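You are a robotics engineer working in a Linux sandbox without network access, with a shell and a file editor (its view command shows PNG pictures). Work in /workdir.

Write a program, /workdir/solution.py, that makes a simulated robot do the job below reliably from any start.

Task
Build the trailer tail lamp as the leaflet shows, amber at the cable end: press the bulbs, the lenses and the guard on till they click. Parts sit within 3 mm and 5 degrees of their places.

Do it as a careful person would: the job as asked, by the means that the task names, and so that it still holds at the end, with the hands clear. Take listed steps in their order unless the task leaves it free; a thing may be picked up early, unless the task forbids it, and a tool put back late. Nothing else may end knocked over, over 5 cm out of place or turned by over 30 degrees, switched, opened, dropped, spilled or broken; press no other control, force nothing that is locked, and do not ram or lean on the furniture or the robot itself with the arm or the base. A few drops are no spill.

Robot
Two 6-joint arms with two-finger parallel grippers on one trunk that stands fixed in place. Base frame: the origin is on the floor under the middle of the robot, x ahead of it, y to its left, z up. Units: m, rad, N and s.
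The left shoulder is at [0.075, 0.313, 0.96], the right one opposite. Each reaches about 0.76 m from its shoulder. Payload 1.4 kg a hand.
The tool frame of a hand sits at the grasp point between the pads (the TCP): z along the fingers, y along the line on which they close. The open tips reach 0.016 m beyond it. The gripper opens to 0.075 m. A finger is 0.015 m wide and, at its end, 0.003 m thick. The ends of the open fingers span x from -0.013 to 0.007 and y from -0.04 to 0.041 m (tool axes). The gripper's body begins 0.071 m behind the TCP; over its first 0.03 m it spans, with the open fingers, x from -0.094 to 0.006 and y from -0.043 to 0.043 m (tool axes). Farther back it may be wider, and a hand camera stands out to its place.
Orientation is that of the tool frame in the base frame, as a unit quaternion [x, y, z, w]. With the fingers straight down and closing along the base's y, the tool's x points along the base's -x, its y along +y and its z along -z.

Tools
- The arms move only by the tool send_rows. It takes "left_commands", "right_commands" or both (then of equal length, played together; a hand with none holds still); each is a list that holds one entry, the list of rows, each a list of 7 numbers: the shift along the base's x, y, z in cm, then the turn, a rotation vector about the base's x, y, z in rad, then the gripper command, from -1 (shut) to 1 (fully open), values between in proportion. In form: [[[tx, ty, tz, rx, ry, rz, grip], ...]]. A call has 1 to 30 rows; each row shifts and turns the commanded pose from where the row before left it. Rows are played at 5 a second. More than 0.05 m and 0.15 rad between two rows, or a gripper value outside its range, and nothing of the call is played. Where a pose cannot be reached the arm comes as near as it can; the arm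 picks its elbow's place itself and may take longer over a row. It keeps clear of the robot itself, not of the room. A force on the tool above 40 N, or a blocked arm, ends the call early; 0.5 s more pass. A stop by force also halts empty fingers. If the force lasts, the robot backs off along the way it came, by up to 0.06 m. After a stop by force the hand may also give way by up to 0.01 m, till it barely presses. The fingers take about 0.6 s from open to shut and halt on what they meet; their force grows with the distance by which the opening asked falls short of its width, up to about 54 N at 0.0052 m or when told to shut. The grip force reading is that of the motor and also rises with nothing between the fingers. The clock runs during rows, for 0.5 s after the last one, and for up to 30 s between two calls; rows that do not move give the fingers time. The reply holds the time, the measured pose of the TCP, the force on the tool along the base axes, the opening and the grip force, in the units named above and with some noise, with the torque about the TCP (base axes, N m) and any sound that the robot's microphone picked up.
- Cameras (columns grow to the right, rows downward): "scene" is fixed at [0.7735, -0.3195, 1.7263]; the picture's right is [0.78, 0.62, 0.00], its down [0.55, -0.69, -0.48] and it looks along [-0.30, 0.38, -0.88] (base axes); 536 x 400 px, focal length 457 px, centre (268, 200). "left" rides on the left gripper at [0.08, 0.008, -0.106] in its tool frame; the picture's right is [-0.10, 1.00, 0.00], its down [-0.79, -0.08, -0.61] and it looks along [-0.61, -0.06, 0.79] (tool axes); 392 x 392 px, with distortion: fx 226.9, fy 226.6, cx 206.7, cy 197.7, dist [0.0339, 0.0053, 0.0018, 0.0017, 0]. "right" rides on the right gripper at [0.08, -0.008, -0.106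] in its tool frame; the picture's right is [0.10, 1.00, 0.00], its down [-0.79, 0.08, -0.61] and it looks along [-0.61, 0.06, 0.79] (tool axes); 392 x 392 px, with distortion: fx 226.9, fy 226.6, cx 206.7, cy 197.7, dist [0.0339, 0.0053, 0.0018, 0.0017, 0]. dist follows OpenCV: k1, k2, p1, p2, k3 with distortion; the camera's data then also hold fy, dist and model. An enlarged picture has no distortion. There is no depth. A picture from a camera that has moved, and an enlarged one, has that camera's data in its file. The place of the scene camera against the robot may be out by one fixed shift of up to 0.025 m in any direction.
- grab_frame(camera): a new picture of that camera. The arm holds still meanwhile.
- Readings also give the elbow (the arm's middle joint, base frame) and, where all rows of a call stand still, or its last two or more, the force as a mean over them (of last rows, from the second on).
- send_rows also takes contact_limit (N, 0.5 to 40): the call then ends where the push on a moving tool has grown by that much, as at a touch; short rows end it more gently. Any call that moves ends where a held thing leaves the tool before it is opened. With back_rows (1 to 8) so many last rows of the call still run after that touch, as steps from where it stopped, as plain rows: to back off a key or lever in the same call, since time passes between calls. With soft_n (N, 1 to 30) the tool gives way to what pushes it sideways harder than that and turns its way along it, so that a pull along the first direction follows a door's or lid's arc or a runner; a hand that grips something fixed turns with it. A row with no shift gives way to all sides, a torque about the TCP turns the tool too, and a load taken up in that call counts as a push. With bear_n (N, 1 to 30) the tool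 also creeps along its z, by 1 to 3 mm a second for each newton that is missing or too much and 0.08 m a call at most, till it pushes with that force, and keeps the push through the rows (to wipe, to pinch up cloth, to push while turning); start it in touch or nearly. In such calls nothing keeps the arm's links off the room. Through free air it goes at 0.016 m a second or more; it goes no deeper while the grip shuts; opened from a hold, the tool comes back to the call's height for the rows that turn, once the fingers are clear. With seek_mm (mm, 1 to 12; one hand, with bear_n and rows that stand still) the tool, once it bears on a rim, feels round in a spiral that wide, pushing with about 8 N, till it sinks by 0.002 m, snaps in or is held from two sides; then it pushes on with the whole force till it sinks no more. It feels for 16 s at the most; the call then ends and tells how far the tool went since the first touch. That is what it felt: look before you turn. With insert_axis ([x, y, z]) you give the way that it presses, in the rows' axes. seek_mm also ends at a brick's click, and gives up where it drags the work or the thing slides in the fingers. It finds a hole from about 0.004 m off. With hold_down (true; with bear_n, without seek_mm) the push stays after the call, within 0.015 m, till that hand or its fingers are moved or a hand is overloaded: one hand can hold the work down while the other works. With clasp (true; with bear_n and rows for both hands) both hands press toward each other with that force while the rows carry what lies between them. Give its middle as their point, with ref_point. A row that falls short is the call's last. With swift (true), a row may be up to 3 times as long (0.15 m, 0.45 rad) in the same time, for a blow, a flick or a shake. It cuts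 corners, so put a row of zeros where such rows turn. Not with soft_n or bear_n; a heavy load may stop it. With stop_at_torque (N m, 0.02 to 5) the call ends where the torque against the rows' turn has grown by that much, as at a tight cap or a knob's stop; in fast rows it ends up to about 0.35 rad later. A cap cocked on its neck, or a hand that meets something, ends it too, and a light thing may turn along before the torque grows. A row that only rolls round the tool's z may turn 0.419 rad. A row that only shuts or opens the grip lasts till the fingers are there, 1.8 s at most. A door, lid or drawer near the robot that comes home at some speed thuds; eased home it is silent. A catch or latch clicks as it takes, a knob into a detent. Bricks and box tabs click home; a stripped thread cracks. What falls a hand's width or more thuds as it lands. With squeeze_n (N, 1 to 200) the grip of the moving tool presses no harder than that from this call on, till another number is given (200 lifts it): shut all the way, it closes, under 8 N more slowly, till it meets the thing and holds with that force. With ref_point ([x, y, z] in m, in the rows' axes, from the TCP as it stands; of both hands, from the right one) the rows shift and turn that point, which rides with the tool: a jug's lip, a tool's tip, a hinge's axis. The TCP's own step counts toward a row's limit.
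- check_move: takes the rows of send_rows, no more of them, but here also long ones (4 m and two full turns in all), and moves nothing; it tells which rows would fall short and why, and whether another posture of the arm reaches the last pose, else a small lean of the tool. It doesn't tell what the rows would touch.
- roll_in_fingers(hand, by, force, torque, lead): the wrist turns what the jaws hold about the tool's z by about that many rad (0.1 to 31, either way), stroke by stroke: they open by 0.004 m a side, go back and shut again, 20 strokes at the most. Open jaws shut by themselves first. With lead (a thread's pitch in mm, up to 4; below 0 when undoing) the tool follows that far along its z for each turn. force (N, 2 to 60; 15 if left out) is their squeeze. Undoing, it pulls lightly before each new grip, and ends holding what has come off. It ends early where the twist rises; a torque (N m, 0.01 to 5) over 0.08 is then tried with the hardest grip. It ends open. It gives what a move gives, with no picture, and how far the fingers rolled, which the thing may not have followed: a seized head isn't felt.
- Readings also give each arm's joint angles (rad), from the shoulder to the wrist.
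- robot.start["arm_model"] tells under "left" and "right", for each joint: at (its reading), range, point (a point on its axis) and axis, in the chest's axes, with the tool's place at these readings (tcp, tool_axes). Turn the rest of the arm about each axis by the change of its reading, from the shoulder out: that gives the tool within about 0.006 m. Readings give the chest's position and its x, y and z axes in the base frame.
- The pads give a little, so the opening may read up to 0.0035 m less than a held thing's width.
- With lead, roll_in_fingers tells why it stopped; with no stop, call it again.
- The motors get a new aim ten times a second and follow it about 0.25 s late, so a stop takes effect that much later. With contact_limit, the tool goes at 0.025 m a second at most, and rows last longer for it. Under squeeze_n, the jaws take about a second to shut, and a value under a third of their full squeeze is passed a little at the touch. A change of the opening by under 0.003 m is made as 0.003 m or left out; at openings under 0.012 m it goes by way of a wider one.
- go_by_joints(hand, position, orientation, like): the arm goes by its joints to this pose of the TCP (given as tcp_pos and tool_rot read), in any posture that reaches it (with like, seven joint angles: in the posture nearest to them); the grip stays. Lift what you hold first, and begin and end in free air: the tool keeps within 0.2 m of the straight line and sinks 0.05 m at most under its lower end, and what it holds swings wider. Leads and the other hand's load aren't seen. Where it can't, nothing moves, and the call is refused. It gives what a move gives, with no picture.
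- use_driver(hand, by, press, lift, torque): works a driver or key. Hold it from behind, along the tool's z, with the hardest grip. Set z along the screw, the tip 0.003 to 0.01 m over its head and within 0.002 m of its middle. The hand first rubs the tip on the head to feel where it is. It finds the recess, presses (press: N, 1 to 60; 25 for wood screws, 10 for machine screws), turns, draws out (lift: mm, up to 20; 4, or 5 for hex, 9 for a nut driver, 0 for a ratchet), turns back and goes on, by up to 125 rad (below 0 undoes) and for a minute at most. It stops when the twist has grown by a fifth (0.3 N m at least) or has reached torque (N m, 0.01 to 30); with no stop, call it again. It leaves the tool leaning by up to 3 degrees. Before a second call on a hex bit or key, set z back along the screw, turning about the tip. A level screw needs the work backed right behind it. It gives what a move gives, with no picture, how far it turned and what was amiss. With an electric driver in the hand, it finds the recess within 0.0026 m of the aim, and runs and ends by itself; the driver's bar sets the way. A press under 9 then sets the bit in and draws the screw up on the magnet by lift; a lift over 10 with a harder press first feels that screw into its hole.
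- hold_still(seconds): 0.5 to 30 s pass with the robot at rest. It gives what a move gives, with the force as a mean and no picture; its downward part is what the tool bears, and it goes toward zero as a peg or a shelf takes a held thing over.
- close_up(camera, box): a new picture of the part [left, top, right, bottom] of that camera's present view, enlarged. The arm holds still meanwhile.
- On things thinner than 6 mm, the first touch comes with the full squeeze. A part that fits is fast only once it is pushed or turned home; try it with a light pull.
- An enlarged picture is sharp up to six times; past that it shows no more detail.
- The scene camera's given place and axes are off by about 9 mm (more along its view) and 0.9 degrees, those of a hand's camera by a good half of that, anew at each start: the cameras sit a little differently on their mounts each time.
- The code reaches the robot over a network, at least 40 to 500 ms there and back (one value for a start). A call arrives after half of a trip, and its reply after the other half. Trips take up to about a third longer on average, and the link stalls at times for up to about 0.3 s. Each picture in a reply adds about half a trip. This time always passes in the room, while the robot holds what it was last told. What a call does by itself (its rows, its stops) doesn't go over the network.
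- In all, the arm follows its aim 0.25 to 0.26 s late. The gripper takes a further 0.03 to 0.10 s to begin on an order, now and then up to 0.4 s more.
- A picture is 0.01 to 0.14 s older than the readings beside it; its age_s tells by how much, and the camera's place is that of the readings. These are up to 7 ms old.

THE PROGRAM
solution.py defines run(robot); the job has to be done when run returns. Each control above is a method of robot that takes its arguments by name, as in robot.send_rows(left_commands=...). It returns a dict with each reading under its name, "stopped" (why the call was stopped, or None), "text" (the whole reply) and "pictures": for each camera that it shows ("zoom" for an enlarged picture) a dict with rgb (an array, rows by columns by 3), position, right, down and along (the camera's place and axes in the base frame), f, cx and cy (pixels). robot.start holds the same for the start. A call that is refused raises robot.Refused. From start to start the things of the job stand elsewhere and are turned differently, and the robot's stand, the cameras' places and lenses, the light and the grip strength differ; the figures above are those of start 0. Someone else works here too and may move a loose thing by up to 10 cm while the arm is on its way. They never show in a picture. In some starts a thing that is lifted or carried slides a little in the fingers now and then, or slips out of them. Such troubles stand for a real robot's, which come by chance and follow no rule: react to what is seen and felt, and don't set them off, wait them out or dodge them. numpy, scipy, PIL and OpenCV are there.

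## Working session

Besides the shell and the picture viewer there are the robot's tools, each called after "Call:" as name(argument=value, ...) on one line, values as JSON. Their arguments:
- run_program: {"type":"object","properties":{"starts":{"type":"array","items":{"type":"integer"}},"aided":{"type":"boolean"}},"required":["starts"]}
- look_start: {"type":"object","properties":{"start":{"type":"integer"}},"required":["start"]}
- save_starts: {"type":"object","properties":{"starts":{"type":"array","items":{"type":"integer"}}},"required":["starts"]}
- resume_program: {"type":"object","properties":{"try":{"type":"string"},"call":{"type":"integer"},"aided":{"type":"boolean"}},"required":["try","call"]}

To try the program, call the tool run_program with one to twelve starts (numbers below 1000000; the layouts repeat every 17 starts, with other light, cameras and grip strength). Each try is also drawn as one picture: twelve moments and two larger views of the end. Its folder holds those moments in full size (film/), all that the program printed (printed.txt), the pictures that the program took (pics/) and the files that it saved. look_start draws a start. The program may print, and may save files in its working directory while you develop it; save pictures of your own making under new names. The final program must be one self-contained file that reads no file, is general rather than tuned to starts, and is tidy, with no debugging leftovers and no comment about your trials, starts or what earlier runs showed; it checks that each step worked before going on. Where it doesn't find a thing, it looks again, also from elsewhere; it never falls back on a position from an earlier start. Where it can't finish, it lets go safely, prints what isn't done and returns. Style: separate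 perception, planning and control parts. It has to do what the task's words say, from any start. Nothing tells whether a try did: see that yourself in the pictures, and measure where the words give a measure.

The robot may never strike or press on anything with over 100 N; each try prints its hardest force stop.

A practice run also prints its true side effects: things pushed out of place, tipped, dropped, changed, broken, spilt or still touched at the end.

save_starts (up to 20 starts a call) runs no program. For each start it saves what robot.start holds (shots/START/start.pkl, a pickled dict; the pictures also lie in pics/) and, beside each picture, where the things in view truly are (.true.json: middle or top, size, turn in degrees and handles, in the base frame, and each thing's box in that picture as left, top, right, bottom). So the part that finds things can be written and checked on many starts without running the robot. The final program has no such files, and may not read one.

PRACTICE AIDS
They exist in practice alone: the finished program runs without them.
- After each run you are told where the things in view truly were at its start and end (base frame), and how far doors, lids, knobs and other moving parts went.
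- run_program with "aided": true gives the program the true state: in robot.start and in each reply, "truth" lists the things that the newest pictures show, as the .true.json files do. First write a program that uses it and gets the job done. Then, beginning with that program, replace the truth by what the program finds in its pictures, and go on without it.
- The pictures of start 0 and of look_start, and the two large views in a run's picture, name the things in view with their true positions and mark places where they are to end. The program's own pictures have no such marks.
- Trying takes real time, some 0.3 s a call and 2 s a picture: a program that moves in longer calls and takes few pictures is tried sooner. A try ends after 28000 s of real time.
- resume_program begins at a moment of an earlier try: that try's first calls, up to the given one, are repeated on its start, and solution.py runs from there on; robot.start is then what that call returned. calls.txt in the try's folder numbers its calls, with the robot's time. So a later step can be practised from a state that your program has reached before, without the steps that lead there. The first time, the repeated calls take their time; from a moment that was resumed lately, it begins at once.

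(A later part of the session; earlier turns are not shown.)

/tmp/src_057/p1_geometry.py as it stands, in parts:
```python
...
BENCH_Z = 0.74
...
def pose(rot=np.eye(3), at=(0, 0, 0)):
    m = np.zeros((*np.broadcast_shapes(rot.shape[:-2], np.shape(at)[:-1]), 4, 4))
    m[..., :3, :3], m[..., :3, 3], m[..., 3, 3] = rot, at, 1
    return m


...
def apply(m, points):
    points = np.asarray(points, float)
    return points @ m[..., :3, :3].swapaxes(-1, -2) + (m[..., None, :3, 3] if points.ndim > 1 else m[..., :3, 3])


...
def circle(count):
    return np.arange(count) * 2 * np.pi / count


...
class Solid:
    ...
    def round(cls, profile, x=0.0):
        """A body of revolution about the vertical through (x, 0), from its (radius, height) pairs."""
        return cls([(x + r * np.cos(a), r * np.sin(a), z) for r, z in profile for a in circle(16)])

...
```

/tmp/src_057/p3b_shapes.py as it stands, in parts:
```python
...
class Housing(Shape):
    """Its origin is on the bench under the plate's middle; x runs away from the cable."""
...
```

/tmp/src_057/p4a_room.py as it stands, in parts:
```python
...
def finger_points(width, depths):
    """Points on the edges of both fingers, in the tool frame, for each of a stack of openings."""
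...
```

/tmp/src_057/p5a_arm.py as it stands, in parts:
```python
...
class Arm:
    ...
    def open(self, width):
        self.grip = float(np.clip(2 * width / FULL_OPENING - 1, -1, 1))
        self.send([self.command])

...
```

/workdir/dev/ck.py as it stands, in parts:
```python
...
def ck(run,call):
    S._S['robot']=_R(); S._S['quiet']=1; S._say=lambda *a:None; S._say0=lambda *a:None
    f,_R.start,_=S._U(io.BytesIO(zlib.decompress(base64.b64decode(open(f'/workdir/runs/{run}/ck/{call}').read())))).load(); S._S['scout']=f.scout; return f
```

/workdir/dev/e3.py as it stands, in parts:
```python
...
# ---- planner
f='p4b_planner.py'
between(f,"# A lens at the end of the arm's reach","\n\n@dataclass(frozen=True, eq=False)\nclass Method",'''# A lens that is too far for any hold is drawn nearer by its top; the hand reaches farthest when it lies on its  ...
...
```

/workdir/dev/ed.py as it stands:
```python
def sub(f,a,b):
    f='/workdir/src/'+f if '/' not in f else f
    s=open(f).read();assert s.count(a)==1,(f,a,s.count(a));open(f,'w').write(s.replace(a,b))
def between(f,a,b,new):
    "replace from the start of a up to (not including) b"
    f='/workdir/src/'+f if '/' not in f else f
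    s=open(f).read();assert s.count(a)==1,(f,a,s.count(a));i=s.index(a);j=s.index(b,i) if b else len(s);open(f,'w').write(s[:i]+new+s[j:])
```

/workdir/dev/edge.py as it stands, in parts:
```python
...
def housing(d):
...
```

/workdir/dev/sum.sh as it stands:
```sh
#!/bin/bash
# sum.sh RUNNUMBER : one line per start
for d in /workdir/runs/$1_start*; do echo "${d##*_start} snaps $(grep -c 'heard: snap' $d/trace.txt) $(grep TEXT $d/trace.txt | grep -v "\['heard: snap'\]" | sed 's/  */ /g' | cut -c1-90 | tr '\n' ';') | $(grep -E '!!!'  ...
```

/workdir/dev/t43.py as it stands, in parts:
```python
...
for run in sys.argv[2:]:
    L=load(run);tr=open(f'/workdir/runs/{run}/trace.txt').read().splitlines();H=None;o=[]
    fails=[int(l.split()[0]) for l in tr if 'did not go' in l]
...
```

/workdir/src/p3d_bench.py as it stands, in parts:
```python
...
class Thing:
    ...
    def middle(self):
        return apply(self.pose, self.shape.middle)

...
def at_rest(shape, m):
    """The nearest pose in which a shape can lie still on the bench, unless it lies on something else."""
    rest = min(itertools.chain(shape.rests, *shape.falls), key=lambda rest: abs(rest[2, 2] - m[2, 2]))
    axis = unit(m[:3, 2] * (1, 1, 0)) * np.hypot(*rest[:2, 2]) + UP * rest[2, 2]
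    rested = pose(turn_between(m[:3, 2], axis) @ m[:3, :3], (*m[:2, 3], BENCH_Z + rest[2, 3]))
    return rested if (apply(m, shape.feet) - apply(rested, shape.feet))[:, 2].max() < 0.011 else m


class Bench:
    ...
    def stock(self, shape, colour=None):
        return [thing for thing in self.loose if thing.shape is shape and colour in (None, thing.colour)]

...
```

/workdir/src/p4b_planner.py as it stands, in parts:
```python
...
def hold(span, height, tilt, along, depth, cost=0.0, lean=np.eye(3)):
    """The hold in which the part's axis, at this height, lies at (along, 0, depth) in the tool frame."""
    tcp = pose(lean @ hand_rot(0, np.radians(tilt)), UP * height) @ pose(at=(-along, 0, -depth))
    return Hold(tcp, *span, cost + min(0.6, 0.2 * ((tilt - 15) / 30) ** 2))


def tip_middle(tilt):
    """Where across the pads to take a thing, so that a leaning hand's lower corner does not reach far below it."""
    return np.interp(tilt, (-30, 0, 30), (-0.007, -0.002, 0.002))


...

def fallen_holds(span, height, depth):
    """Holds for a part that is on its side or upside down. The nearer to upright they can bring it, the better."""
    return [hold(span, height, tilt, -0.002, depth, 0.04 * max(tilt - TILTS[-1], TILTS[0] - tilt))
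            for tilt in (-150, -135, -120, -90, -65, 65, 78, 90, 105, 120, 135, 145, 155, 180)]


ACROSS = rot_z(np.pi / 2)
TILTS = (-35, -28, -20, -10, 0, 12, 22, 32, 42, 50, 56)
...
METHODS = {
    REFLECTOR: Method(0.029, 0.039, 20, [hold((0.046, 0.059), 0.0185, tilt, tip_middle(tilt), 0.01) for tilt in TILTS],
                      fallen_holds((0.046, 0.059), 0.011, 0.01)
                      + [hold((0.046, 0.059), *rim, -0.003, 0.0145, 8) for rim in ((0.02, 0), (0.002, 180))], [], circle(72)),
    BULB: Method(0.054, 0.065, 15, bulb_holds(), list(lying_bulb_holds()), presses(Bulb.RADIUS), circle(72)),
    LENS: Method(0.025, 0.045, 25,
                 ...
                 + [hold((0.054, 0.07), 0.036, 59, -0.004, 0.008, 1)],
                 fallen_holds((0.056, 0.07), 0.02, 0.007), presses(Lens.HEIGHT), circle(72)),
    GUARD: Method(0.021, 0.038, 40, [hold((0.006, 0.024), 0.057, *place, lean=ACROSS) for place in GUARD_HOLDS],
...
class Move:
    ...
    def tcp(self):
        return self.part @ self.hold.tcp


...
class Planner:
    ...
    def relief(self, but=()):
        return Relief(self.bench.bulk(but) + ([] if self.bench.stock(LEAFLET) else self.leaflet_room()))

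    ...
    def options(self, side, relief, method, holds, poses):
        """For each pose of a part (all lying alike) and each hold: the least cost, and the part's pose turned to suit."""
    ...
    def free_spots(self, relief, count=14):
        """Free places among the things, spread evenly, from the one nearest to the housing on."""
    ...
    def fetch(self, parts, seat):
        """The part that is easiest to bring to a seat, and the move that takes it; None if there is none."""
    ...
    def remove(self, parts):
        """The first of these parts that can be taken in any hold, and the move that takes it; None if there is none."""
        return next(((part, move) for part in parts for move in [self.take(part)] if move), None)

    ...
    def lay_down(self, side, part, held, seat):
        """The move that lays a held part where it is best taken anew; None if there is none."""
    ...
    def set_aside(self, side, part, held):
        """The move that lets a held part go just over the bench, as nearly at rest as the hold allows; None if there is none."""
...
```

```bash
cd /workdir/dev; export OMP_NUM_THREADS=1; sed -n '/^def finger_points/,/^def route/p' ../src/p4a_room.py | head -90; cat > t1.py <<'EOF'
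from ck import *
f=ck('058_start117',313);p=f.planner;b=f.bench
part=b.stock(S.REFLECTOR)[0];M=S.METHODS[S.REFLECTOR]
print(part.pose)
for side in S.SIDES:
    print(side,np.round(p.options(side,p.relief(but=[part]),M,M.spare_holds,part.pose[None])[0][0],1))
print([round(h.cost,1) for h in M.spare_holds])
print([round(1000*(apply(part.pose@h.tcp,S.finger_points(np.array([[h.opening]]),(0.016,)))[...,2].min()-BENCH_Z),1) for h in M.spare_holds])
EOF
python3 t1.py
```

```text
def finger_points(width, depths):
    """Points on the edges of both fingers, in the tool frame, for each of a stack of openings."""
    z, back, thick = FINGER[::-1].T
    half = np.asarray(width)[..., None, None] / 2
    edges = np.array([(x, side * y, depth, side) for depth in depths for side in (-1, 1)
                      for x in np.linspace(np.interp(depth, z, back), FINGER_FRONT, 3)
                      for y in (-0.005 if depth > 0 else 0, np.interp(depth, z, thick))])
    return edges[:, :3] + half * edges[:, 3:] * (0, 1, 0)


def finger_ends(tcp, width):
    return apply(tcp, finger_points(width, (0.016, 0.008, 0, -0.01, -0.02, -0.03)))


BODY_POINTS = np.array([*itertools.product(np.linspace(-0.098, 0.007, 5), np.linspace(-0.047, 0.047, 4), [-0.064]),
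                        *PALM.points, (0.03, 0, -0.116), (0.055, 0, -0.116),
                        *((x, y, z) for x, z in ((0.091, -0.1), (0.107, -0.12), (0.087, -0.135)) for y in (-0.021, 0, 0.021))])


def hand_body(tcp, width):
    return np.concatenate([apply(tcp, BODY_POINTS), apply(tcp, finger_points(width, (-0.041, -0.054)))], -2)


def arm_headroom(relief, model, q, margin):
    """The headroom of the forearm and of the wrist's motors, taken as balls."""
    joints, axes, _ = skeleton(model.side, q + model.offsets(q))
    balls = np.stack([joints[..., 2:4, :].mean(-2), joints[..., 3, :], joints[..., 4, :],
                      joints[..., 4, :] - 0.07 * axes[..., 4, :]], -2)
    return relief.headroom(apply(model.foot, balls), 0.044 + margin) - 0.048


def trunk_room(model, q, width):
    """How much more than needed the hand is off the robot's trunk: as the robot reckons it, and truly."""
    rooms = []
    for tcp, needed in ((forward(model.side, q), 0.019), (forward(model.side, q + model.offsets(q)), 0.01)):
        points = np.concatenate([hand_body(tcp, width), apply(tcp, finger_points(width, (0.016, -0.01)))], -2)
        rooms += [solid.distance(points).min(-1) - needed for solid in TRUNK]
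    return np.min(rooms, axis=0)


def lifted(model, tcp, height):
    """The pose this high on the way up from a working pose. Close to the trunk, that way bends away from it."""
    slant = np.interp((inverse(model.foot) @ tcp)[..., 0, 3], (0.205, 0.23), (0.8, 0))
    return shifted(tcp, np.multiply.outer(height, UP) + np.multiply.outer(slant * np.maximum(0, height - 0.012), (1, 0, 0)))


def working_cost(relief, model, tcp, width):
    """How awkward each of a stack of working poses is; infinite if the hand does not fit or reach."""
    midway = lifted(model, tcp, 0.025)
    q, raised = model.joints(tcp), model.joints(lifted(model, tcp, RISE))
    room = np.minimum(joint_room(q), joint_room(raised) + 0.02)
    swerve = np.abs((midway - tcp)[:, 0, 3] * tcp[:, 0, 1])
    stretch = 2 * np.maximum(0, 1 - q[:, 2]) + np.clip(1.25 - raised[:, 2], 0, 0.4)
    cost = 2 * np.maximum(0, 1 - room / 0.35) ** 2 + stretch + 200 * swerve
    cost = np.where((room > 0.04) & (swerve < 0.006), cost, np.inf)
    left = np.nonzero(cost < np.inf)[0]
    ends, body = finger_ends(tcp[left], width[left]), hand_body(tcp[left], width[left])
    tightness, clear = np.full(len(left), np.inf), np.arange(len(left))
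    for margin, price in ((0.002, 2.5), (0.004, 1.0), (0.006, 0.4), (0.01, 0.0)):
        clear = clear[(relief.headroom(ends[clear], margin) > 0.002) & (relief.headroom(body[clear], 2 * margin) > 1.5 * margin)]
        tightness[clear] = price
    cost[left] += tightness
    left = left[tightness < np.inf]
    room = np.min([*(trunk_room(model, each, width[left]) for each in (q[left], model.joints(midway[left]), raised[left])),
                   arm_headroom(relief, model, q[left], 0.012)], axis=0)
    fits = (room > 0) & (relief.headroom(finger_ends(midway[left], width[left]), 0.002) > 0.002)
    sight = np.linspace(model.camera(raised[left])[:, :3, 3], tcp[left, :3, 3], 12, axis=1)[:, :8]
    cost[left] += np.where(fits, np.maximum(0, 1.5 - room / 0.015) + 3 * (relief.headroom(sight, 0.006) < 0), np.inf)
    return cost


def travel_room(relief, model, q, width, load, margin=0.02):
    """The headroom at each of a stack of postures: over the relief, and also over any part that it may lack."""
    tcp = model.tcp(q)
    points = np.concatenate([hand_body(tcp, width), apply(tcp, np.r_[finger_points(width, (0.016, -0.01)), load])], -2)
    room = np.minimum(relief.headroom(points, margin), arm_headroom(relief, model, q, margin))
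    return room, np.minimum(room, points[..., 2].min(-1) - BENCH_Z - TALLEST_PART)


def joint_distance(a, b):
    return np.abs((a - b) * (1.6, 1.4, 1.2, 1, 1, 0.8)).max(-1)


def ladder(model, q, width):
    """Postures that lead away from q: straight up as far as that goes, then drawn in. Also how many are straight."""
    raised = model.joints(lifted(model, model.tcp(q), np.arange(0.02, 0.15, 0.02)))
    fine = (joint_room(raised) > 0.015) & (trunk_room(model, np.nan_to_num(raised), width) > 0.007)
    rungs = np.r_[[q], raised[np.cumprod(fine) > 0]]
    drawn_in = np.r_[q[0], PARKED[model.side][1:]]
    return np.r_[rungs, np.linspace(rungs[-1], drawn_in, 4)[1:]], len(rungs)
[[-0.501  0.866  0.     0.375]
 [ 0.866  0.501 -0.     0.337]
 [-0.     0.    -1.     0.762]
 [ 0.     0.     0.     1.   ]]
left [inf inf inf inf inf inf inf inf inf inf inf inf inf  0. inf  0.]
right [inf inf inf inf inf inf inf inf inf inf inf inf inf inf inf inf]
[5.2, 4.6, 4.0, 2.8, 1.8, 0.9, 1.5, 2.0, 2.6, 3.2, 3.8, 4.2, 4.6, 5.6, 8.1, 8.6]
[np.float64(1.3), np.float64(0.4), np.float64(0.2), np.float64(2.0), np.float64(5.4), np.float64(3.6), np.float64(1.5), np.float64(-0.0), np.float64(-1.2), np.float64(-1.5), np.float64(-1.0), np.float64(-0.2), np.float64(0.9), np.float64(5.0), np.float64(3.5), np.float64(18.5)]
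```

```bash
cd /workdir/dev; export OMP_NUM_THREADS=1; cat > e.py <<'EOF'
from ed import *
between('p4b_planner.py','def fallen_holds','ACROSS =','''def fallen_holds(span, depth, middle, foot):
    """Holds at these heights for a part that is on its side or upside down. The nearer to upright they bring it, the better."""
    for (turn, height), tilt in itertools.product(((-90, middle), (90, middle), (180, foot)), TILTS):
        both = (turn + tilt + 179) % 360 - 179
        yield hold(span, height, both, tip_middle(tilt), depth, 0.04 * max(0, both - TILTS[-1], TILTS[0] - both))


''')
sub('p4b_planner.py','''                      fallen_holds((0.046, 0.059), 0.011, 0.01)
                      + [hold((0.046, 0.059), *rim, -0.003, 0.0145, 8) for rim in ((0.02, 0), (0.002, 180))], [], circle(72)),
''','''                      [*fallen_holds((0.046, 0.059), 0.01, 0.011, 0.0035),
                       *(hold((0.046, 0.059), *rim, -0.003, 0.0145, 8) for rim in ((0.02, 0), (0.002, 180)))], [], circle(72)),
''')
sub('p4b_planner.py','fallen_holds((0.056, 0.07), 0.02, 0.007), presses','list(fallen_holds((0.056, 0.07), 0.007, 0.02, 0.018)), presses')
EOF
python3 e.py; cd ..; ./build.sh; cd dev; cat > t2.py <<'EOF'
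"planning only: a fallen part at random places, followed to its seat"
from ck import *
import time
rng=np.random.default_rng(int(sys.argv[1]))
def first_ck(run,name):
    c=[int(l.split()[0]) for l in open(f'/workdir/runs/{run}/trace.txt') if '=== FIT '+name in l]
    k=int(rng.integers(len(c)));return c[k],k
for run in sys.argv[2:]:
  for shape in (S.REFLECTOR,S.LENS):
    c,k=first_ck(run,shape.name)
    for way in shape.falls:
        f=ck(run,c);p=f.planner;b=f.bench;M=S.METHODS[shape];t=time.time()
        part=b.stock(shape)[0];b.loose.remove(part);spots=p.free_spots(p.relief())
        part.pose=pose(at=spots[rng.integers(len(spots))])@way[rng.integers(len(way))];b.loose.append(part)
        goal=b.housing.pose@pose(at=(S.Housing.WELLS[k],0,M.release));out=[]
        lean=lambda m:int(np.degrees(np.arccos(np.clip(m[2,2],-1,1))))
        for step in range(5):
            ch=p.fetch([part],goal);tag='F'
            if not ch: ch=p.remove([part]);tag='R'
            if not ch: out.append('STUCK %s'%part.middle[:2].round(2));break
            mv=ch[1];b.loose.remove(part);out.append('%s%d:%s%d'%(tag,lean(part.pose),mv.side[0],np.degrees(np.arcsin(-mv.tcp[2,0]))))
            put=p.put(mv.side,part,mv.hold,goal);lay=None
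            if mv.hold not in M.holds or put.cost>4.5: lay=p.lay_down(mv.side,part,mv.hold,goal)
            if not lay and put.cost<np.inf: out.append('PUT');break
            lay=lay or p.set_aside(mv.side,part,mv.hold)
            l=lean(lay.part);out.append('>%d'%l);m=lay.part.copy();m[2,3]=0.7
            part.pose=S.at_rest(shape,m);b.loose.append(part)
        print(run[-3:],shape.name[:3],k,*out,'%.0fs'%(time.time()-t),flush=True)
EOF
(timeout 500 python3 t2.py 1 050_start109 050_start110 050_start112 050_start117 > /tmp/a1 2>&1 & timeout 500 python3 t2.py 2 050_start114 050_start115 050_start116 050_start118 > /tmp/a2 2>&1; wait); cat /tmp/a1 /tmp/a2
```

```text
2716 solution.py
109 ref 1 R180:r50 >90 F90:l-33 PUT 1s
109 ref 1 F90:r-33 PUT 0s
109 len 0 F180:r-34 >90 F90:l-33 PUT 1s
109 len 0 F90:r-40 PUT 0s
109 len 0 R111:r21 >54 F0:r31 PUT 1s
110 ref 3 R180:l42 >102 R90:l-9 >30 F0:r49 PUT 3s
110 ref 3 R90:l41 >12 F0:l11 PUT 1s
110 len 1 F180:r56 >90 F90:l55 PUT 2s
110 len 1 R90:l0 >34 F0:r50 PUT 1s
110 len 1 R111:l43 >32 F0:l0 PUT 1s
112 ref 3 F180:l50 >90 F90:r55 PUT 2s
112 ref 3 R90:l-9 >30 F0:r12 PUT 1s
112 len 3 F180:r56 >90 F90:r-33 PUT 2s
112 len 3 F90:l53 >0 F0:r0 PUT 1s
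112 len 3 R111:r-20 >34 F0:r0 PUT 1s
117 ref 0 R180:l-34 >90 F90:l-40 PUT 1s
117 ref 0 R90:l-9 >64 R89:l-19 >19 F0:l21 PUT 1s
117 len 1 F180:l-40 >90 F90:l-33 PUT 2s
117 len 1 R90:l21 >32 F0:l0 PUT 1s
117 len 1 R111:r51 >22 F0:r31 PUT 1s
114 ref 3 F180:l50 >90 F90:l-33 PUT 2s
114 ref 3 R90:l12 >46 F0:l31 PUT 1s
114 len 1 R180:l-34 >90 F90:l-33 PUT 2s
114 len 1 F90:l54 >0 F0:l0 PUT 1s
114 len 1 STUCK [ 0.7  -0.01] 1s
115 ref 3 R180:l50 >95 R90:l-26 >12 F0:r49 PUT 2s
115 ref 3 F90:r55 PUT 0s
115 len 3 F180:r56 >90 F90:r-31 PUT 1s
115 len 3 R90:l-9 >24 F0:r49 PUT 1s
115 len 3 STUCK [ 0.75 -0.11] 0s
116 ref 1 F180:l50 >90 F90:l-33 PUT 1s
116 ref 1 F90:l55 PUT 0s
116 len 2 F180:l56 >90 F90:l-40 PUT 2s
116 len 2 STUCK [0.22 0.17] 0s
116 len 2 R111:l-20 >34 F0:l21 PUT 1s
118 ref 0 R180:l-34 >95 R90:l11 >46 F0:l11 PUT 2s
118 ref 0 R90:r41 >28 F0:l-19 PUT 1s
118 len 3 F180:r55 >90 F90:r-33 PUT 2s
118 len 3 R90:r-9 >24 F0:r49 PUT 1s
118 len 3 STUCK [0.17 0.06] 0s
```

Call:
run_program(starts=[119,120,121,122,123,124,125,126,127,128])

```text
start 119: the program ran to its end; ended at 1917 s after 750 calls; force stops 0; side effects: none; picture: runs/059_start119/film.png
truly, at the start (base frame, m): tail lamp housing middle [0.447, 0.146, 0.757], turned -47.0 degrees; reflector middle [0.525, 0.489, 0.751], turned -58.0 degrees; reflector middle [0.284, 0.591, 0.751], turned 8.0 degrees; reflector middle [0.408, 0.361, 0.751], turned 56.0 degrees; reflector middle [0.35, 0.416, 0.751], turned 67.0 degrees; amber bulb middle [0.365, 0.027, 0.75], turned 163.0 degrees; amber lens middle [0.645, -0.171, 0.763], turned -83.0 degrees; clear bulb middle [0.271, 0.19, 0.75], turned -65.0 degrees; red lens middle [0.739, -0.074, 0.763], turned 46.0 degrees; clear bulb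 middle [0.389, -0.02, 0.75], turned -113.0 degrees; red lens middle [0.65, -0.053, 0.763], turned -137.0 degrees; clear bulb middle [0.303, 0.08, 0.75], turned 131.0 degrees; white lens middle [0.682, 0.058, 0.763], turned -64.0 degrees; stone guard middle [0.542, 0.213, 0.771], turned 143.0 degrees
truly, at the end (base frame, m): tail lamp housing middle [0.447, 0.145, 0.757], turned -47.0 degrees; reflector middle [0.531, 0.057, 0.769], turned -82.0 degrees; amber lens middle [0.391, 0.205, 0.785], turned -38.0 degrees; clear bulb middle [0.531, 0.057, 0.778], turned 147.0 degrees; red lens middle [0.484, 0.106, 0.785], turned 109.0 degrees; red lens middle [0.438, 0.156, 0.785], turned -80.0 degrees; white lens middle [0.531, 0.057, 0.785], turned -19.0 degrees; stone guard middle [0.461, 0.131, 0.789], turned 133.0 degrees
Setback: the bulb did not go into its seat
The lamp is built.

start 120: the program ran to its end; ended at 1411 s after 698 calls; force stops 0; side effects: none; picture: runs/059_start120/film.png
truly, at the start (base frame, m): tail lamp housing middle [0.38, -0.26, 0.757], turned -90.0 degrees; reflector middle [0.611, -0.034, 0.751], turned -84.0 degrees; reflector middle [0.385, 0.023, 0.751], turned -139.0 degrees; reflector middle [0.546, 0.043, 0.751], turned -126.0 degrees; amber bulb middle [0.221, -0.308, 0.75], turned 55.0 degrees; amber lens middle [0.269, -0.526, 0.763], turned 44.0 degrees; clear bulb middle [0.292, -0.164, 0.75], turned -170.0 degrees; red lens middle [0.394, -0.639, 0.763], turned 19.0 degrees; clear bulb middle [0.252, -0.443, 0.75], turned -70.0 degrees; red lens middle [0.405, -0.537, 0.763], turned 84.0 degrees; clear bulb middle [0.199, -0.215, 0.75], turned 89.0 degrees; white lens middle [0.533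, -0.516, 0.763], turned -148.0 degrees; stone guard middle [0.501, -0.304, 0.771], turned 94.0 degrees; end cover middle [0.385, 0.655, 0.755], turned -90.0 degrees
truly, at the end (base frame, m): tail lamp housing middle [0.38, -0.26, 0.757], turned -90.0 degrees; reflector middle [0.38, -0.382, 0.769], turned -95.0 degrees; amber bulb middle [0.38, -0.178, 0.778], turned 143.0 degrees; amber lens middle [0.38, -0.178, 0.785], turned 79.0 degrees; clear bulb middle [0.38, -0.314, 0.778], turned 128.0 degrees; red lens middle [0.38, -0.314, 0.785], turned -121.0 degrees; clear bulb middle [0.38, -0.246, 0.778], turned 107.0 degrees; red lens middle [0.38, -0.246, 0.785], turned 126.0 degrees; clear bulb middle [0.38, -0.382, 0.778], turned 133.0 degrees; white lens middle [0.38, -0.382, 0.785], turned -101.0 degrees; stone guard middle [0.38, -0.28, 0.789], turned 90.0 degrees
The lamp is built.

start 121: the program ran to its end; ended at 1783 s after 792 calls; force stops 0; side effects: none; picture: runs/059_start121/film.png
truly, at the start (base frame, m): tail lamp housing middle [0.462, 0.031, 0.757], turned -39.0 degrees; reflector middle [0.498, 0.253, 0.751], turned -170.0 degrees; reflector middle [0.27, 0.227, 0.751], turned 33.0 degrees; reflector middle [0.403, 0.344, 0.751], turned 153.0 degrees; reflector middle [0.205, 0.407, 0.751], turned 121.0 degrees; amber bulb middle [0.346, -0.14, 0.75], turned -71.0 degrees; amber lens middle [0.665, -0.339, 0.763], turned 102.0 degrees; clear bulb middle [0.244, -0.031, 0.75], turned -76.0 degrees; red lens middle [0.792, -0.136, 0.763], turned 136.0 degrees; clear bulb middle [0.512, -0.184, 0.75], turned 163.0 degrees; red lens middle [0.64, -0.14, 0.763], turned -73.0 degrees; clear bulb middle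 [0.405, -0.033, 0.75], turned 37.0 degrees; white lens middle [0.701, 0.052, 0.763], turned -4.0 degrees; stone guard middle [0.545, 0.098, 0.771], turned -45.0 degrees
truly, at the end (base frame, m): tail lamp housing middle [0.462, 0.03, 0.757], turned -40.0 degrees; reflector middle [0.555, -0.049, 0.769], turned 73.0 degrees; amber lens middle [0.399, 0.082, 0.785], turned 88.0 degrees; red lens middle [0.503, -0.005, 0.785], turned -142.0 degrees; red lens middle [0.451, 0.039, 0.785], turned -93.0 degrees; clear bulb middle [0.555, -0.049, 0.778], turned -176.0 degrees; white lens middle [0.555, -0.049, 0.785], turned 47.0 degrees; stone guard middle [0.477, 0.017, 0.789], turned -40.0 degrees; solenoid plunger middle [-0.166, 0.817, 0.77], turned -45.0 degrees; field yoke middle [-0.258, 0.753, 0.774], turned -45.0 degrees; carb cleaner can middle [0.29, 0.799, 0.838], turned -36.0 degrees; brake cleaner can middle [0.21, 0.896, 0.838], turned -50.0 degrees
Setback: the right arm was stopped: stopped in row 15 (right hand): the held thing left the tool; the commanded pose is now the measured one
The lamp is built.

start 122: the program ran to its end; ended at 1472 s after 667 calls; force stops 0; side effects: none; picture: runs/059_start122/film.png
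truly, at the start (base frame, m): tail lamp housing middle [0.437, -0.334, 0.757], turned -89.0 degrees; reflector middle [0.422, -0.063, 0.751], turned 160.0 degrees; reflector middle [0.636, -0.255, 0.751], turned 92.0 degrees; reflector middle [0.638, -0.048, 0.751], turned -80.0 degrees; reflector middle [0.59, -0.138, 0.751], turned 6.0 degrees; amber bulb middle [0.275, -0.327, 0.75], turned -18.0 degrees; amber lens middle [0.306, -0.578, 0.763], turned -20.0 degrees; clear bulb middle [0.3, -0.134, 0.75], turned 143.0 degrees; red lens middle [0.619, -0.704, 0.763], turned 175.0 degrees; clear bulb middle [0.345, -0.517, 0.75], turned -44.0 degrees; red lens middle [0.466, -0.602, 0.763], turned -74.0 degrees; clear bulb middle [0.261, -0.264, 0.75], turned 89.0 degrees; white lens middle [0.606, -0.597, 0.763], turned 7.0 degrees; stone guard middle [0.54, -0.386, 0.771], turned -88.0 degrees
truly, at the end (base frame, m): tail lamp housing middle [0.437, -0.334, 0.757], turned -89.0 degrees; reflector middle [0.438, -0.456, 0.769], turned 17.0 degrees; reflector middle [0.436, -0.321, 0.769], turned -104.0 degrees; amber bulb middle [0.436, -0.252, 0.778], turned 105.0 degrees; amber lens middle [0.436, -0.252, 0.785], turned 9.0 degrees; red lens middle [0.438, -0.388, 0.785], turned -96.0 degrees; clear bulb middle [0.438, -0.388, 0.778], turned 21.0 degrees; red lens middle [0.437, -0.32, 0.785], turned 128.0 degrees; white lens middle [0.439, -0.456, 0.785], turned -33.0 degrees; stone guard middle [0.437, -0.354, 0.789], turned -89.0 degrees
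Setback: the fingers missed the reflector
The lamp is built.

start 123: the program ran to its end; ended at 1395 s after 679 calls; force stops 0; side effects: none; picture: runs/059_start123/film.png
truly, at the start (base frame, m): tail lamp housing middle [0.384, -0.283, 0.757], turned -84.0 degrees; reflector middle [0.501, 0.16, 0.751], turned -48.0 degrees; reflector middle [0.374, -0.057, 0.751], turned 100.0 degrees; reflector middle [0.473, 0.039, 0.751], turned -111.0 degrees; reflector middle [0.556, 0.077, 0.751], turned 80.0 degrees; amber bulb middle [0.205, -0.314, 0.75], turned 155.0 degrees; amber lens middle [0.318, -0.561, 0.763], turned 180.0 degrees; clear bulb middle [0.237, -0.071, 0.75], turned 108.0 degrees; red lens middle [0.486, -0.566, 0.763], turned 94.0 degrees; clear bulb middle [0.238, -0.43, 0.75], turned -65.0 degrees; red lens middle [0.524, -0.399, 0.763], turned -71.0 degrees; clear bulb middle [0.206, -0.263, 0.75], turned 113.0 degrees; white lens middle [0.62, -0.473, 0.763], turned 154.0 degrees; stone guard middle [0.516, -0.195, 0.771], turned -80.0 degrees; end cover middle [0.385, 0.655, 0.755], turned -90.0 degrees
truly, at the end (base frame, m): tail lamp housing middle [0.384, -0.283, 0.757], turned -84.0 degrees; reflector middle [0.397, -0.405, 0.769], turned -151.0 degrees; reflector middle [0.376, -0.2, 0.769], turned -78.0 degrees; reflector middle [0.383, -0.269, 0.769], turned 96.0 degrees; reflector middle [0.39, -0.337, 0.769], turned -14.0 degrees; amber bulb middle [0.376, -0.201, 0.778], turned 169.0 degrees; amber lens middle [0.376, -0.201, 0.785], turned -144.0 degrees; red lens middle [0.39, -0.337, 0.785], turned -165.0 degrees; red lens middle [0.383, -0.269, 0.785], turned -38.0 degrees; white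 lens middle [0.397, -0.404, 0.785], turned -127.0 degrees; stone guard middle [0.387, -0.303, 0.789], turned -84.0 degrees
Setback: the fingers missed the bulb
Setback: the bulb did not go into its seat
Setback: the bulb did not go into its seat
Setback: the bulb did not go into its seat
The lamp is built.

start 124: the program ran to its end; ended at 1589 s after 727 calls; force stops 0; side effects: none; picture: runs/059_start124/film.png
truly, at the start (base frame, m): tail lamp housing middle [0.43, -0.26, 0.757], turned -90.0 degrees; reflector middle [0.455, 0.118, 0.751], turned 71.0 degrees; reflector middle [0.475, -0.011, 0.751], turned 131.0 degrees; reflector middle [0.573, 0.06, 0.751], turned 157.0 degrees; reflector middle [0.305, -0.074, 0.751], turned 159.0 degrees; amber bulb middle [0.363, -0.326, 0.751], turned -26.0 degrees; amber lens middle [0.369, -0.629, 0.763], turned 131.0 degrees; clear bulb middle [0.365, -0.188, 0.75], turned -16.0 degrees; red lens middle [0.507, -0.501, 0.763], turned -47.0 degrees; clear bulb middle [0.317, -0.458, 0.75], turned -63.0 degrees; red lens middle [0.404, -0.514, 0.763], turned -94.0 degrees; clear bulb middle [0.261, -0.242, 0.75], turned -143.0 degrees; white lens middle [0.628, -0.526, 0.763], turned 118.0 degrees; stone guard middle [0.577, -0.206, 0.771], turned -112.0 degrees
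truly, at the end (base frame, m): tail lamp housing middle [0.43, -0.26, 0.757], turned -90.0 degrees; reflector middle [0.43, -0.246, 0.769], turned -32.0 degrees; reflector middle [0.43, -0.381, 0.769], turned 27.0 degrees; amber bulb middle [0.431, -0.178, 0.778], turned 112.0 degrees; amber lens middle [0.431, -0.178, 0.785], turned 164.0 degrees; clear bulb middle [0.43, -0.382, 0.778], turned 98.0 degrees; red lens middle [0.43, -0.314, 0.785], turned 143.0 degrees; red lens middle [0.43, -0.246, 0.785], turned -169.0 degrees; white lens middle [0.43, -0.382, 0.785], turned 93.0 degrees; stone guard middle [0.43, -0.28, 0.789], turned -90.0 degrees
Setback: the lens is not where it was
The lamp is built.

start 125: the program ran to its end; ended at 1408 s after 693 calls; force stops 0; side effects: none; picture: runs/059_start125/film.png
truly, at the start (base frame, m): tail lamp housing middle [0.453, -0.281, 0.757], turned -91.0 degrees; reflector middle [0.542, 0.063, 0.751], turned 173.0 degrees; reflector middle [0.379, 0.114, 0.751], turned -119.0 degrees; reflector middle [0.461, 0.085, 0.751], turned 173.0 degrees; reflector middle [0.292, -0.023, 0.751], turned 10.0 degrees; amber bulb middle [0.315, -0.308, 0.765], turned -90.0 degrees; amber lens middle [0.346, -0.608, 0.763], turned 41.0 degrees; clear bulb middle [0.35, -0.244, 0.75], turned -152.0 degrees; red lens middle [0.573, -0.681, 0.763], turned -171.0 degrees; clear bulb middle [0.312, -0.46, 0.75], turned 174.0 degrees; red lens middle [0.461, -0.625, 0.763], turned 35.0 degrees; clear bulb middle [0.315, -0.252, 0.765], turned -90.0 degrees; white lens middle [0.593, -0.513, 0.763], turned 131.0 degrees; stone guard middle [0.581, -0.283, 0.771], turned 105.0 degrees
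truly, at the end (base frame, m): tail lamp housing middle [0.454, -0.281, 0.757], turned -90.0 degrees; amber bulb middle [0.454, -0.199, 0.778], turned -126.0 degrees; amber lens middle [0.454, -0.199, 0.785], turned 58.0 degrees; clear bulb middle [0.453, -0.403, 0.778], turned 97.0 degrees; red lens middle [0.453, -0.335, 0.785], turned -61.0 degrees; clear bulb middle [0.453, -0.335, 0.778], turned 112.0 degrees; red lens middle [0.454, -0.267, 0.785], turned 88.0 degrees; clear bulb middle [0.454, -0.267, 0.778], turned -130.0 degrees; white lens middle [0.453, -0.403, 0.785], turned 54.0 degrees; stone guard middle [0.453, -0.301, 0.789], turned 90.0 degrees
Setback: the right arm was stopped: stopped in row 4 (right hand): the held thing left the tool; the commanded pose is now the measured one
The lamp is built.

start 126: the program ran to its end; ended at 1258 s after 631 calls; force stops 0; side effects: none; picture: runs/059_start126/film.png
truly, at the start (base frame, m): tail lamp housing middle [0.38, -0.26, 0.757], turned -90.0 degrees; reflector middle [0.186, -0.332, 0.751], turned -128.0 degrees; reflector middle [0.483, 0.003, 0.751], turned -17.0 degrees; reflector middle [0.636, -0.028, 0.751], turned 146.0 degrees; reflector middle [0.577, -0.101, 0.751], turned -172.0 degrees; amber bulb middle [0.265, -0.308, 0.765], turned -90.0 degrees; amber lens middle [0.281, -0.542, 0.763], turned 122.0 degrees; clear bulb middle [0.3, -0.207, 0.751], turned -115.0 degrees; red lens middle [0.586, -0.636, 0.763], turned -96.0 degrees; clear bulb middle [0.299, -0.413, 0.75], turned -149.0 degrees; red lens middle [0.494, -0.607, 0.763], turned -26.0 degrees; clear bulb middle [0.265, -0.252, 0.765], turned -90.0 degrees; white lens middle [0.598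, -0.522, 0.763], turned -128.0 degrees; stone guard middle [0.52, -0.316, 0.771], turned 80.0 degrees
truly, at the end (base frame, m): tail lamp housing middle [0.38, -0.26, 0.757], turned -90.0 degrees; reflector middle [0.379, -0.382, 0.769], turned 142.0 degrees; amber bulb middle [0.38, -0.178, 0.778], turned -99.0 degrees; amber lens middle [0.38, -0.178, 0.785], turned 156.0 degrees; clear bulb middle [0.38, -0.382, 0.778], turned 156.0 degrees; red lens middle [0.38, -0.314, 0.785], turned -139.0 degrees; clear bulb middle [0.38, -0.314, 0.778], turned 104.0 degrees; red lens middle [0.38, -0.246, 0.785], turned 40.0 degrees; clear bulb middle [0.38, -0.246, 0.778], turned 111.0 degrees; white lens middle [0.38, -0.382, 0.785], turned 167.0 degrees; stone guard middle [0.38, -0.28, 0.789], turned 90.0 degrees
The lamp is built.

start 127: the program ran to its end; ended at 1526 s after 673 calls; force stops 0; side effects: none; picture: runs/059_start127/film.png
truly, at the start (base frame, m): tail lamp housing middle [0.38, 0.24, 0.757], turned -90.0 degrees; reflector middle [0.191, 0.29, 0.751], turned -20.0 degrees; reflector middle [0.459, 0.506, 0.751], turned -19.0 degrees; reflector middle [0.572, 0.391, 0.751], turned 17.0 degrees; reflector middle [0.446, 0.595, 0.751], turned 39.0 degrees; amber bulb middle [0.265, 0.192, 0.765], turned -90.0 degrees; amber lens middle [0.437, -0.143, 0.763], turned -120.0 degrees; clear bulb middle [0.304, 0.311, 0.75], turned -66.0 degrees; red lens middle [0.633, -0.183, 0.763], turned -4.0 degrees; clear bulb middle [0.314, 0.115, 0.75], turned -8.0 degrees; red lens middle [0.483, 0.053, 0.763], turned -71.0 degrees; clear bulb middle [0.265, 0.248, 0.765], turned -90.0 degrees; white lens middle [0.602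, -0.088, 0.763], turned -26.0 degrees; stone guard middle [0.493, 0.269, 0.771], turned 90.0 degrees
truly, at the end (base frame, m): tail lamp housing middle [0.381, 0.24, 0.757], turned -90.0 degrees; reflector middle [0.381, 0.118, 0.769], turned -150.0 degrees; amber lens middle [0.381, 0.322, 0.785], turned -124.0 degrees; red lens middle [0.381, 0.186, 0.785], turned 13.0 degrees; clear bulb middle [0.381, 0.118, 0.778], turned -169.0 degrees; red lens middle [0.381, 0.254, 0.785], turned -24.0 degrees; white lens middle [0.381, 0.118, 0.785], turned 25.0 degrees; stone guard middle [0.381, 0.22, 0.789], turned 90.0 degrees
The lamp is built.

start 128: the program ran to its end; ended at 1575 s after 725 calls; force stops 0; side effects: none; picture: runs/059_start128/film.png
truly, at the start (base frame, m): tail lamp housing middle [0.446, 0.087, 0.757], turned -94.0 degrees; reflector middle [0.32, 0.251, 0.751], turned -35.0 degrees; reflector middle [0.602, 0.324, 0.751], turned -48.0 degrees; reflector middle [0.461, 0.396, 0.751], turned -17.0 degrees; reflector middle [0.525, 0.321, 0.751], turned -82.0 degrees; amber bulb middle [0.262, 0.012, 0.75], turned -110.0 degrees; amber lens middle [0.428, -0.269, 0.763], turned 174.0 degrees; clear bulb middle [0.246, 0.159, 0.75], turned -169.0 degrees; red lens middle [0.574, -0.367, 0.763], turned -102.0 degrees; clear bulb middle [0.33, -0.13, 0.75], turned -126.0 degrees; red lens middle [0.454, -0.182, 0.763], turned -7.0 degrees; clear bulb middle [0.257, -0.046, 0.75], turned -132.0 degrees; white lens middle [0.608, -0.118, 0.763], turned -36.0 degrees; stone guard middle [0.567, 0.097, 0.771], turned -82.0 degrees
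truly, at the end (base frame, m): tail lamp housing middle [0.447, 0.088, 0.757], turned -94.0 degrees; reflector middle [0.439, -0.034, 0.769], turned -161.0 degrees; amber lens middle [0.453, 0.17, 0.785], turned 119.0 degrees; red lens middle [0.444, 0.034, 0.785], turned 60.0 degrees; red lens middle [0.448, 0.102, 0.785], turned 77.0 degrees; clear bulb middle [0.439, -0.034, 0.778], turned -171.0 degrees; white lens middle [0.439, -0.034, 0.785], turned -26.0 degrees; stone guard middle [0.446, 0.068, 0.789], turned -94.0 degrees
Setback: the bulb did not go into its seat
Setback: the bulb did not go into its seat
Setback: the lens did not go into its seat
Setback: the lens did not go into its seat
Setback: the lens did not go into its seat
The lamp is built.
```

```bash
cd /workdir; cp -r src /tmp/src_059; dev/sum.sh 059; grep -h "END" runs/059*/trace.txt | tr '\n' ';'
```

```text
119 snaps 9  |  303 bulb did not go into its seat;
120 snaps 9  | 
121 snaps 9  712 TEXT ['stopped in row 15 (right hand): the held thing left the tool; the commanded po; |  712 right arm was stopped: stopped in r; 712 LOST guard ;
122 snaps 9  |  133 fingers missed the reflector;
123 snaps 9  |  213 fingers missed the bulb; 237 bulb did not go into its seat; 294 bulb did not go into its seat; 433 bulb did not go into its seat;
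124 snaps 9  |  596 LOST lens ; 596 lens is not where it was;
125 snaps 9  625 TEXT ['stopped in row 4 (right hand): the held thing left the tool; the commanded pos; |  625 right arm was stopped: stopped in r; 625 LOST guard ;
126 snaps 9  | 
127 snaps 9  |  320 LOST guard ;
128 snaps 9  |  302 bulb did not go into its seat; 314 bulb did not go into its seat; 468 lens did not go into its seat; 620 lens did not go into its seat; 631 lens did not go into its seat;
 750 END t=1916 cpu=74; 698 END t=1411 cpu=78; 792 END t=1783 cpu=83; 667 END t=1471 cpu=65; 679 END t=1395 cpu=68; 727 END t=1588 cpu=81; 693 END t=1407 cpu=75; 631 END t=1257 cpu=63; 673 END t=1526 cpu=68; 725 END t=1575 cpu=64;
```

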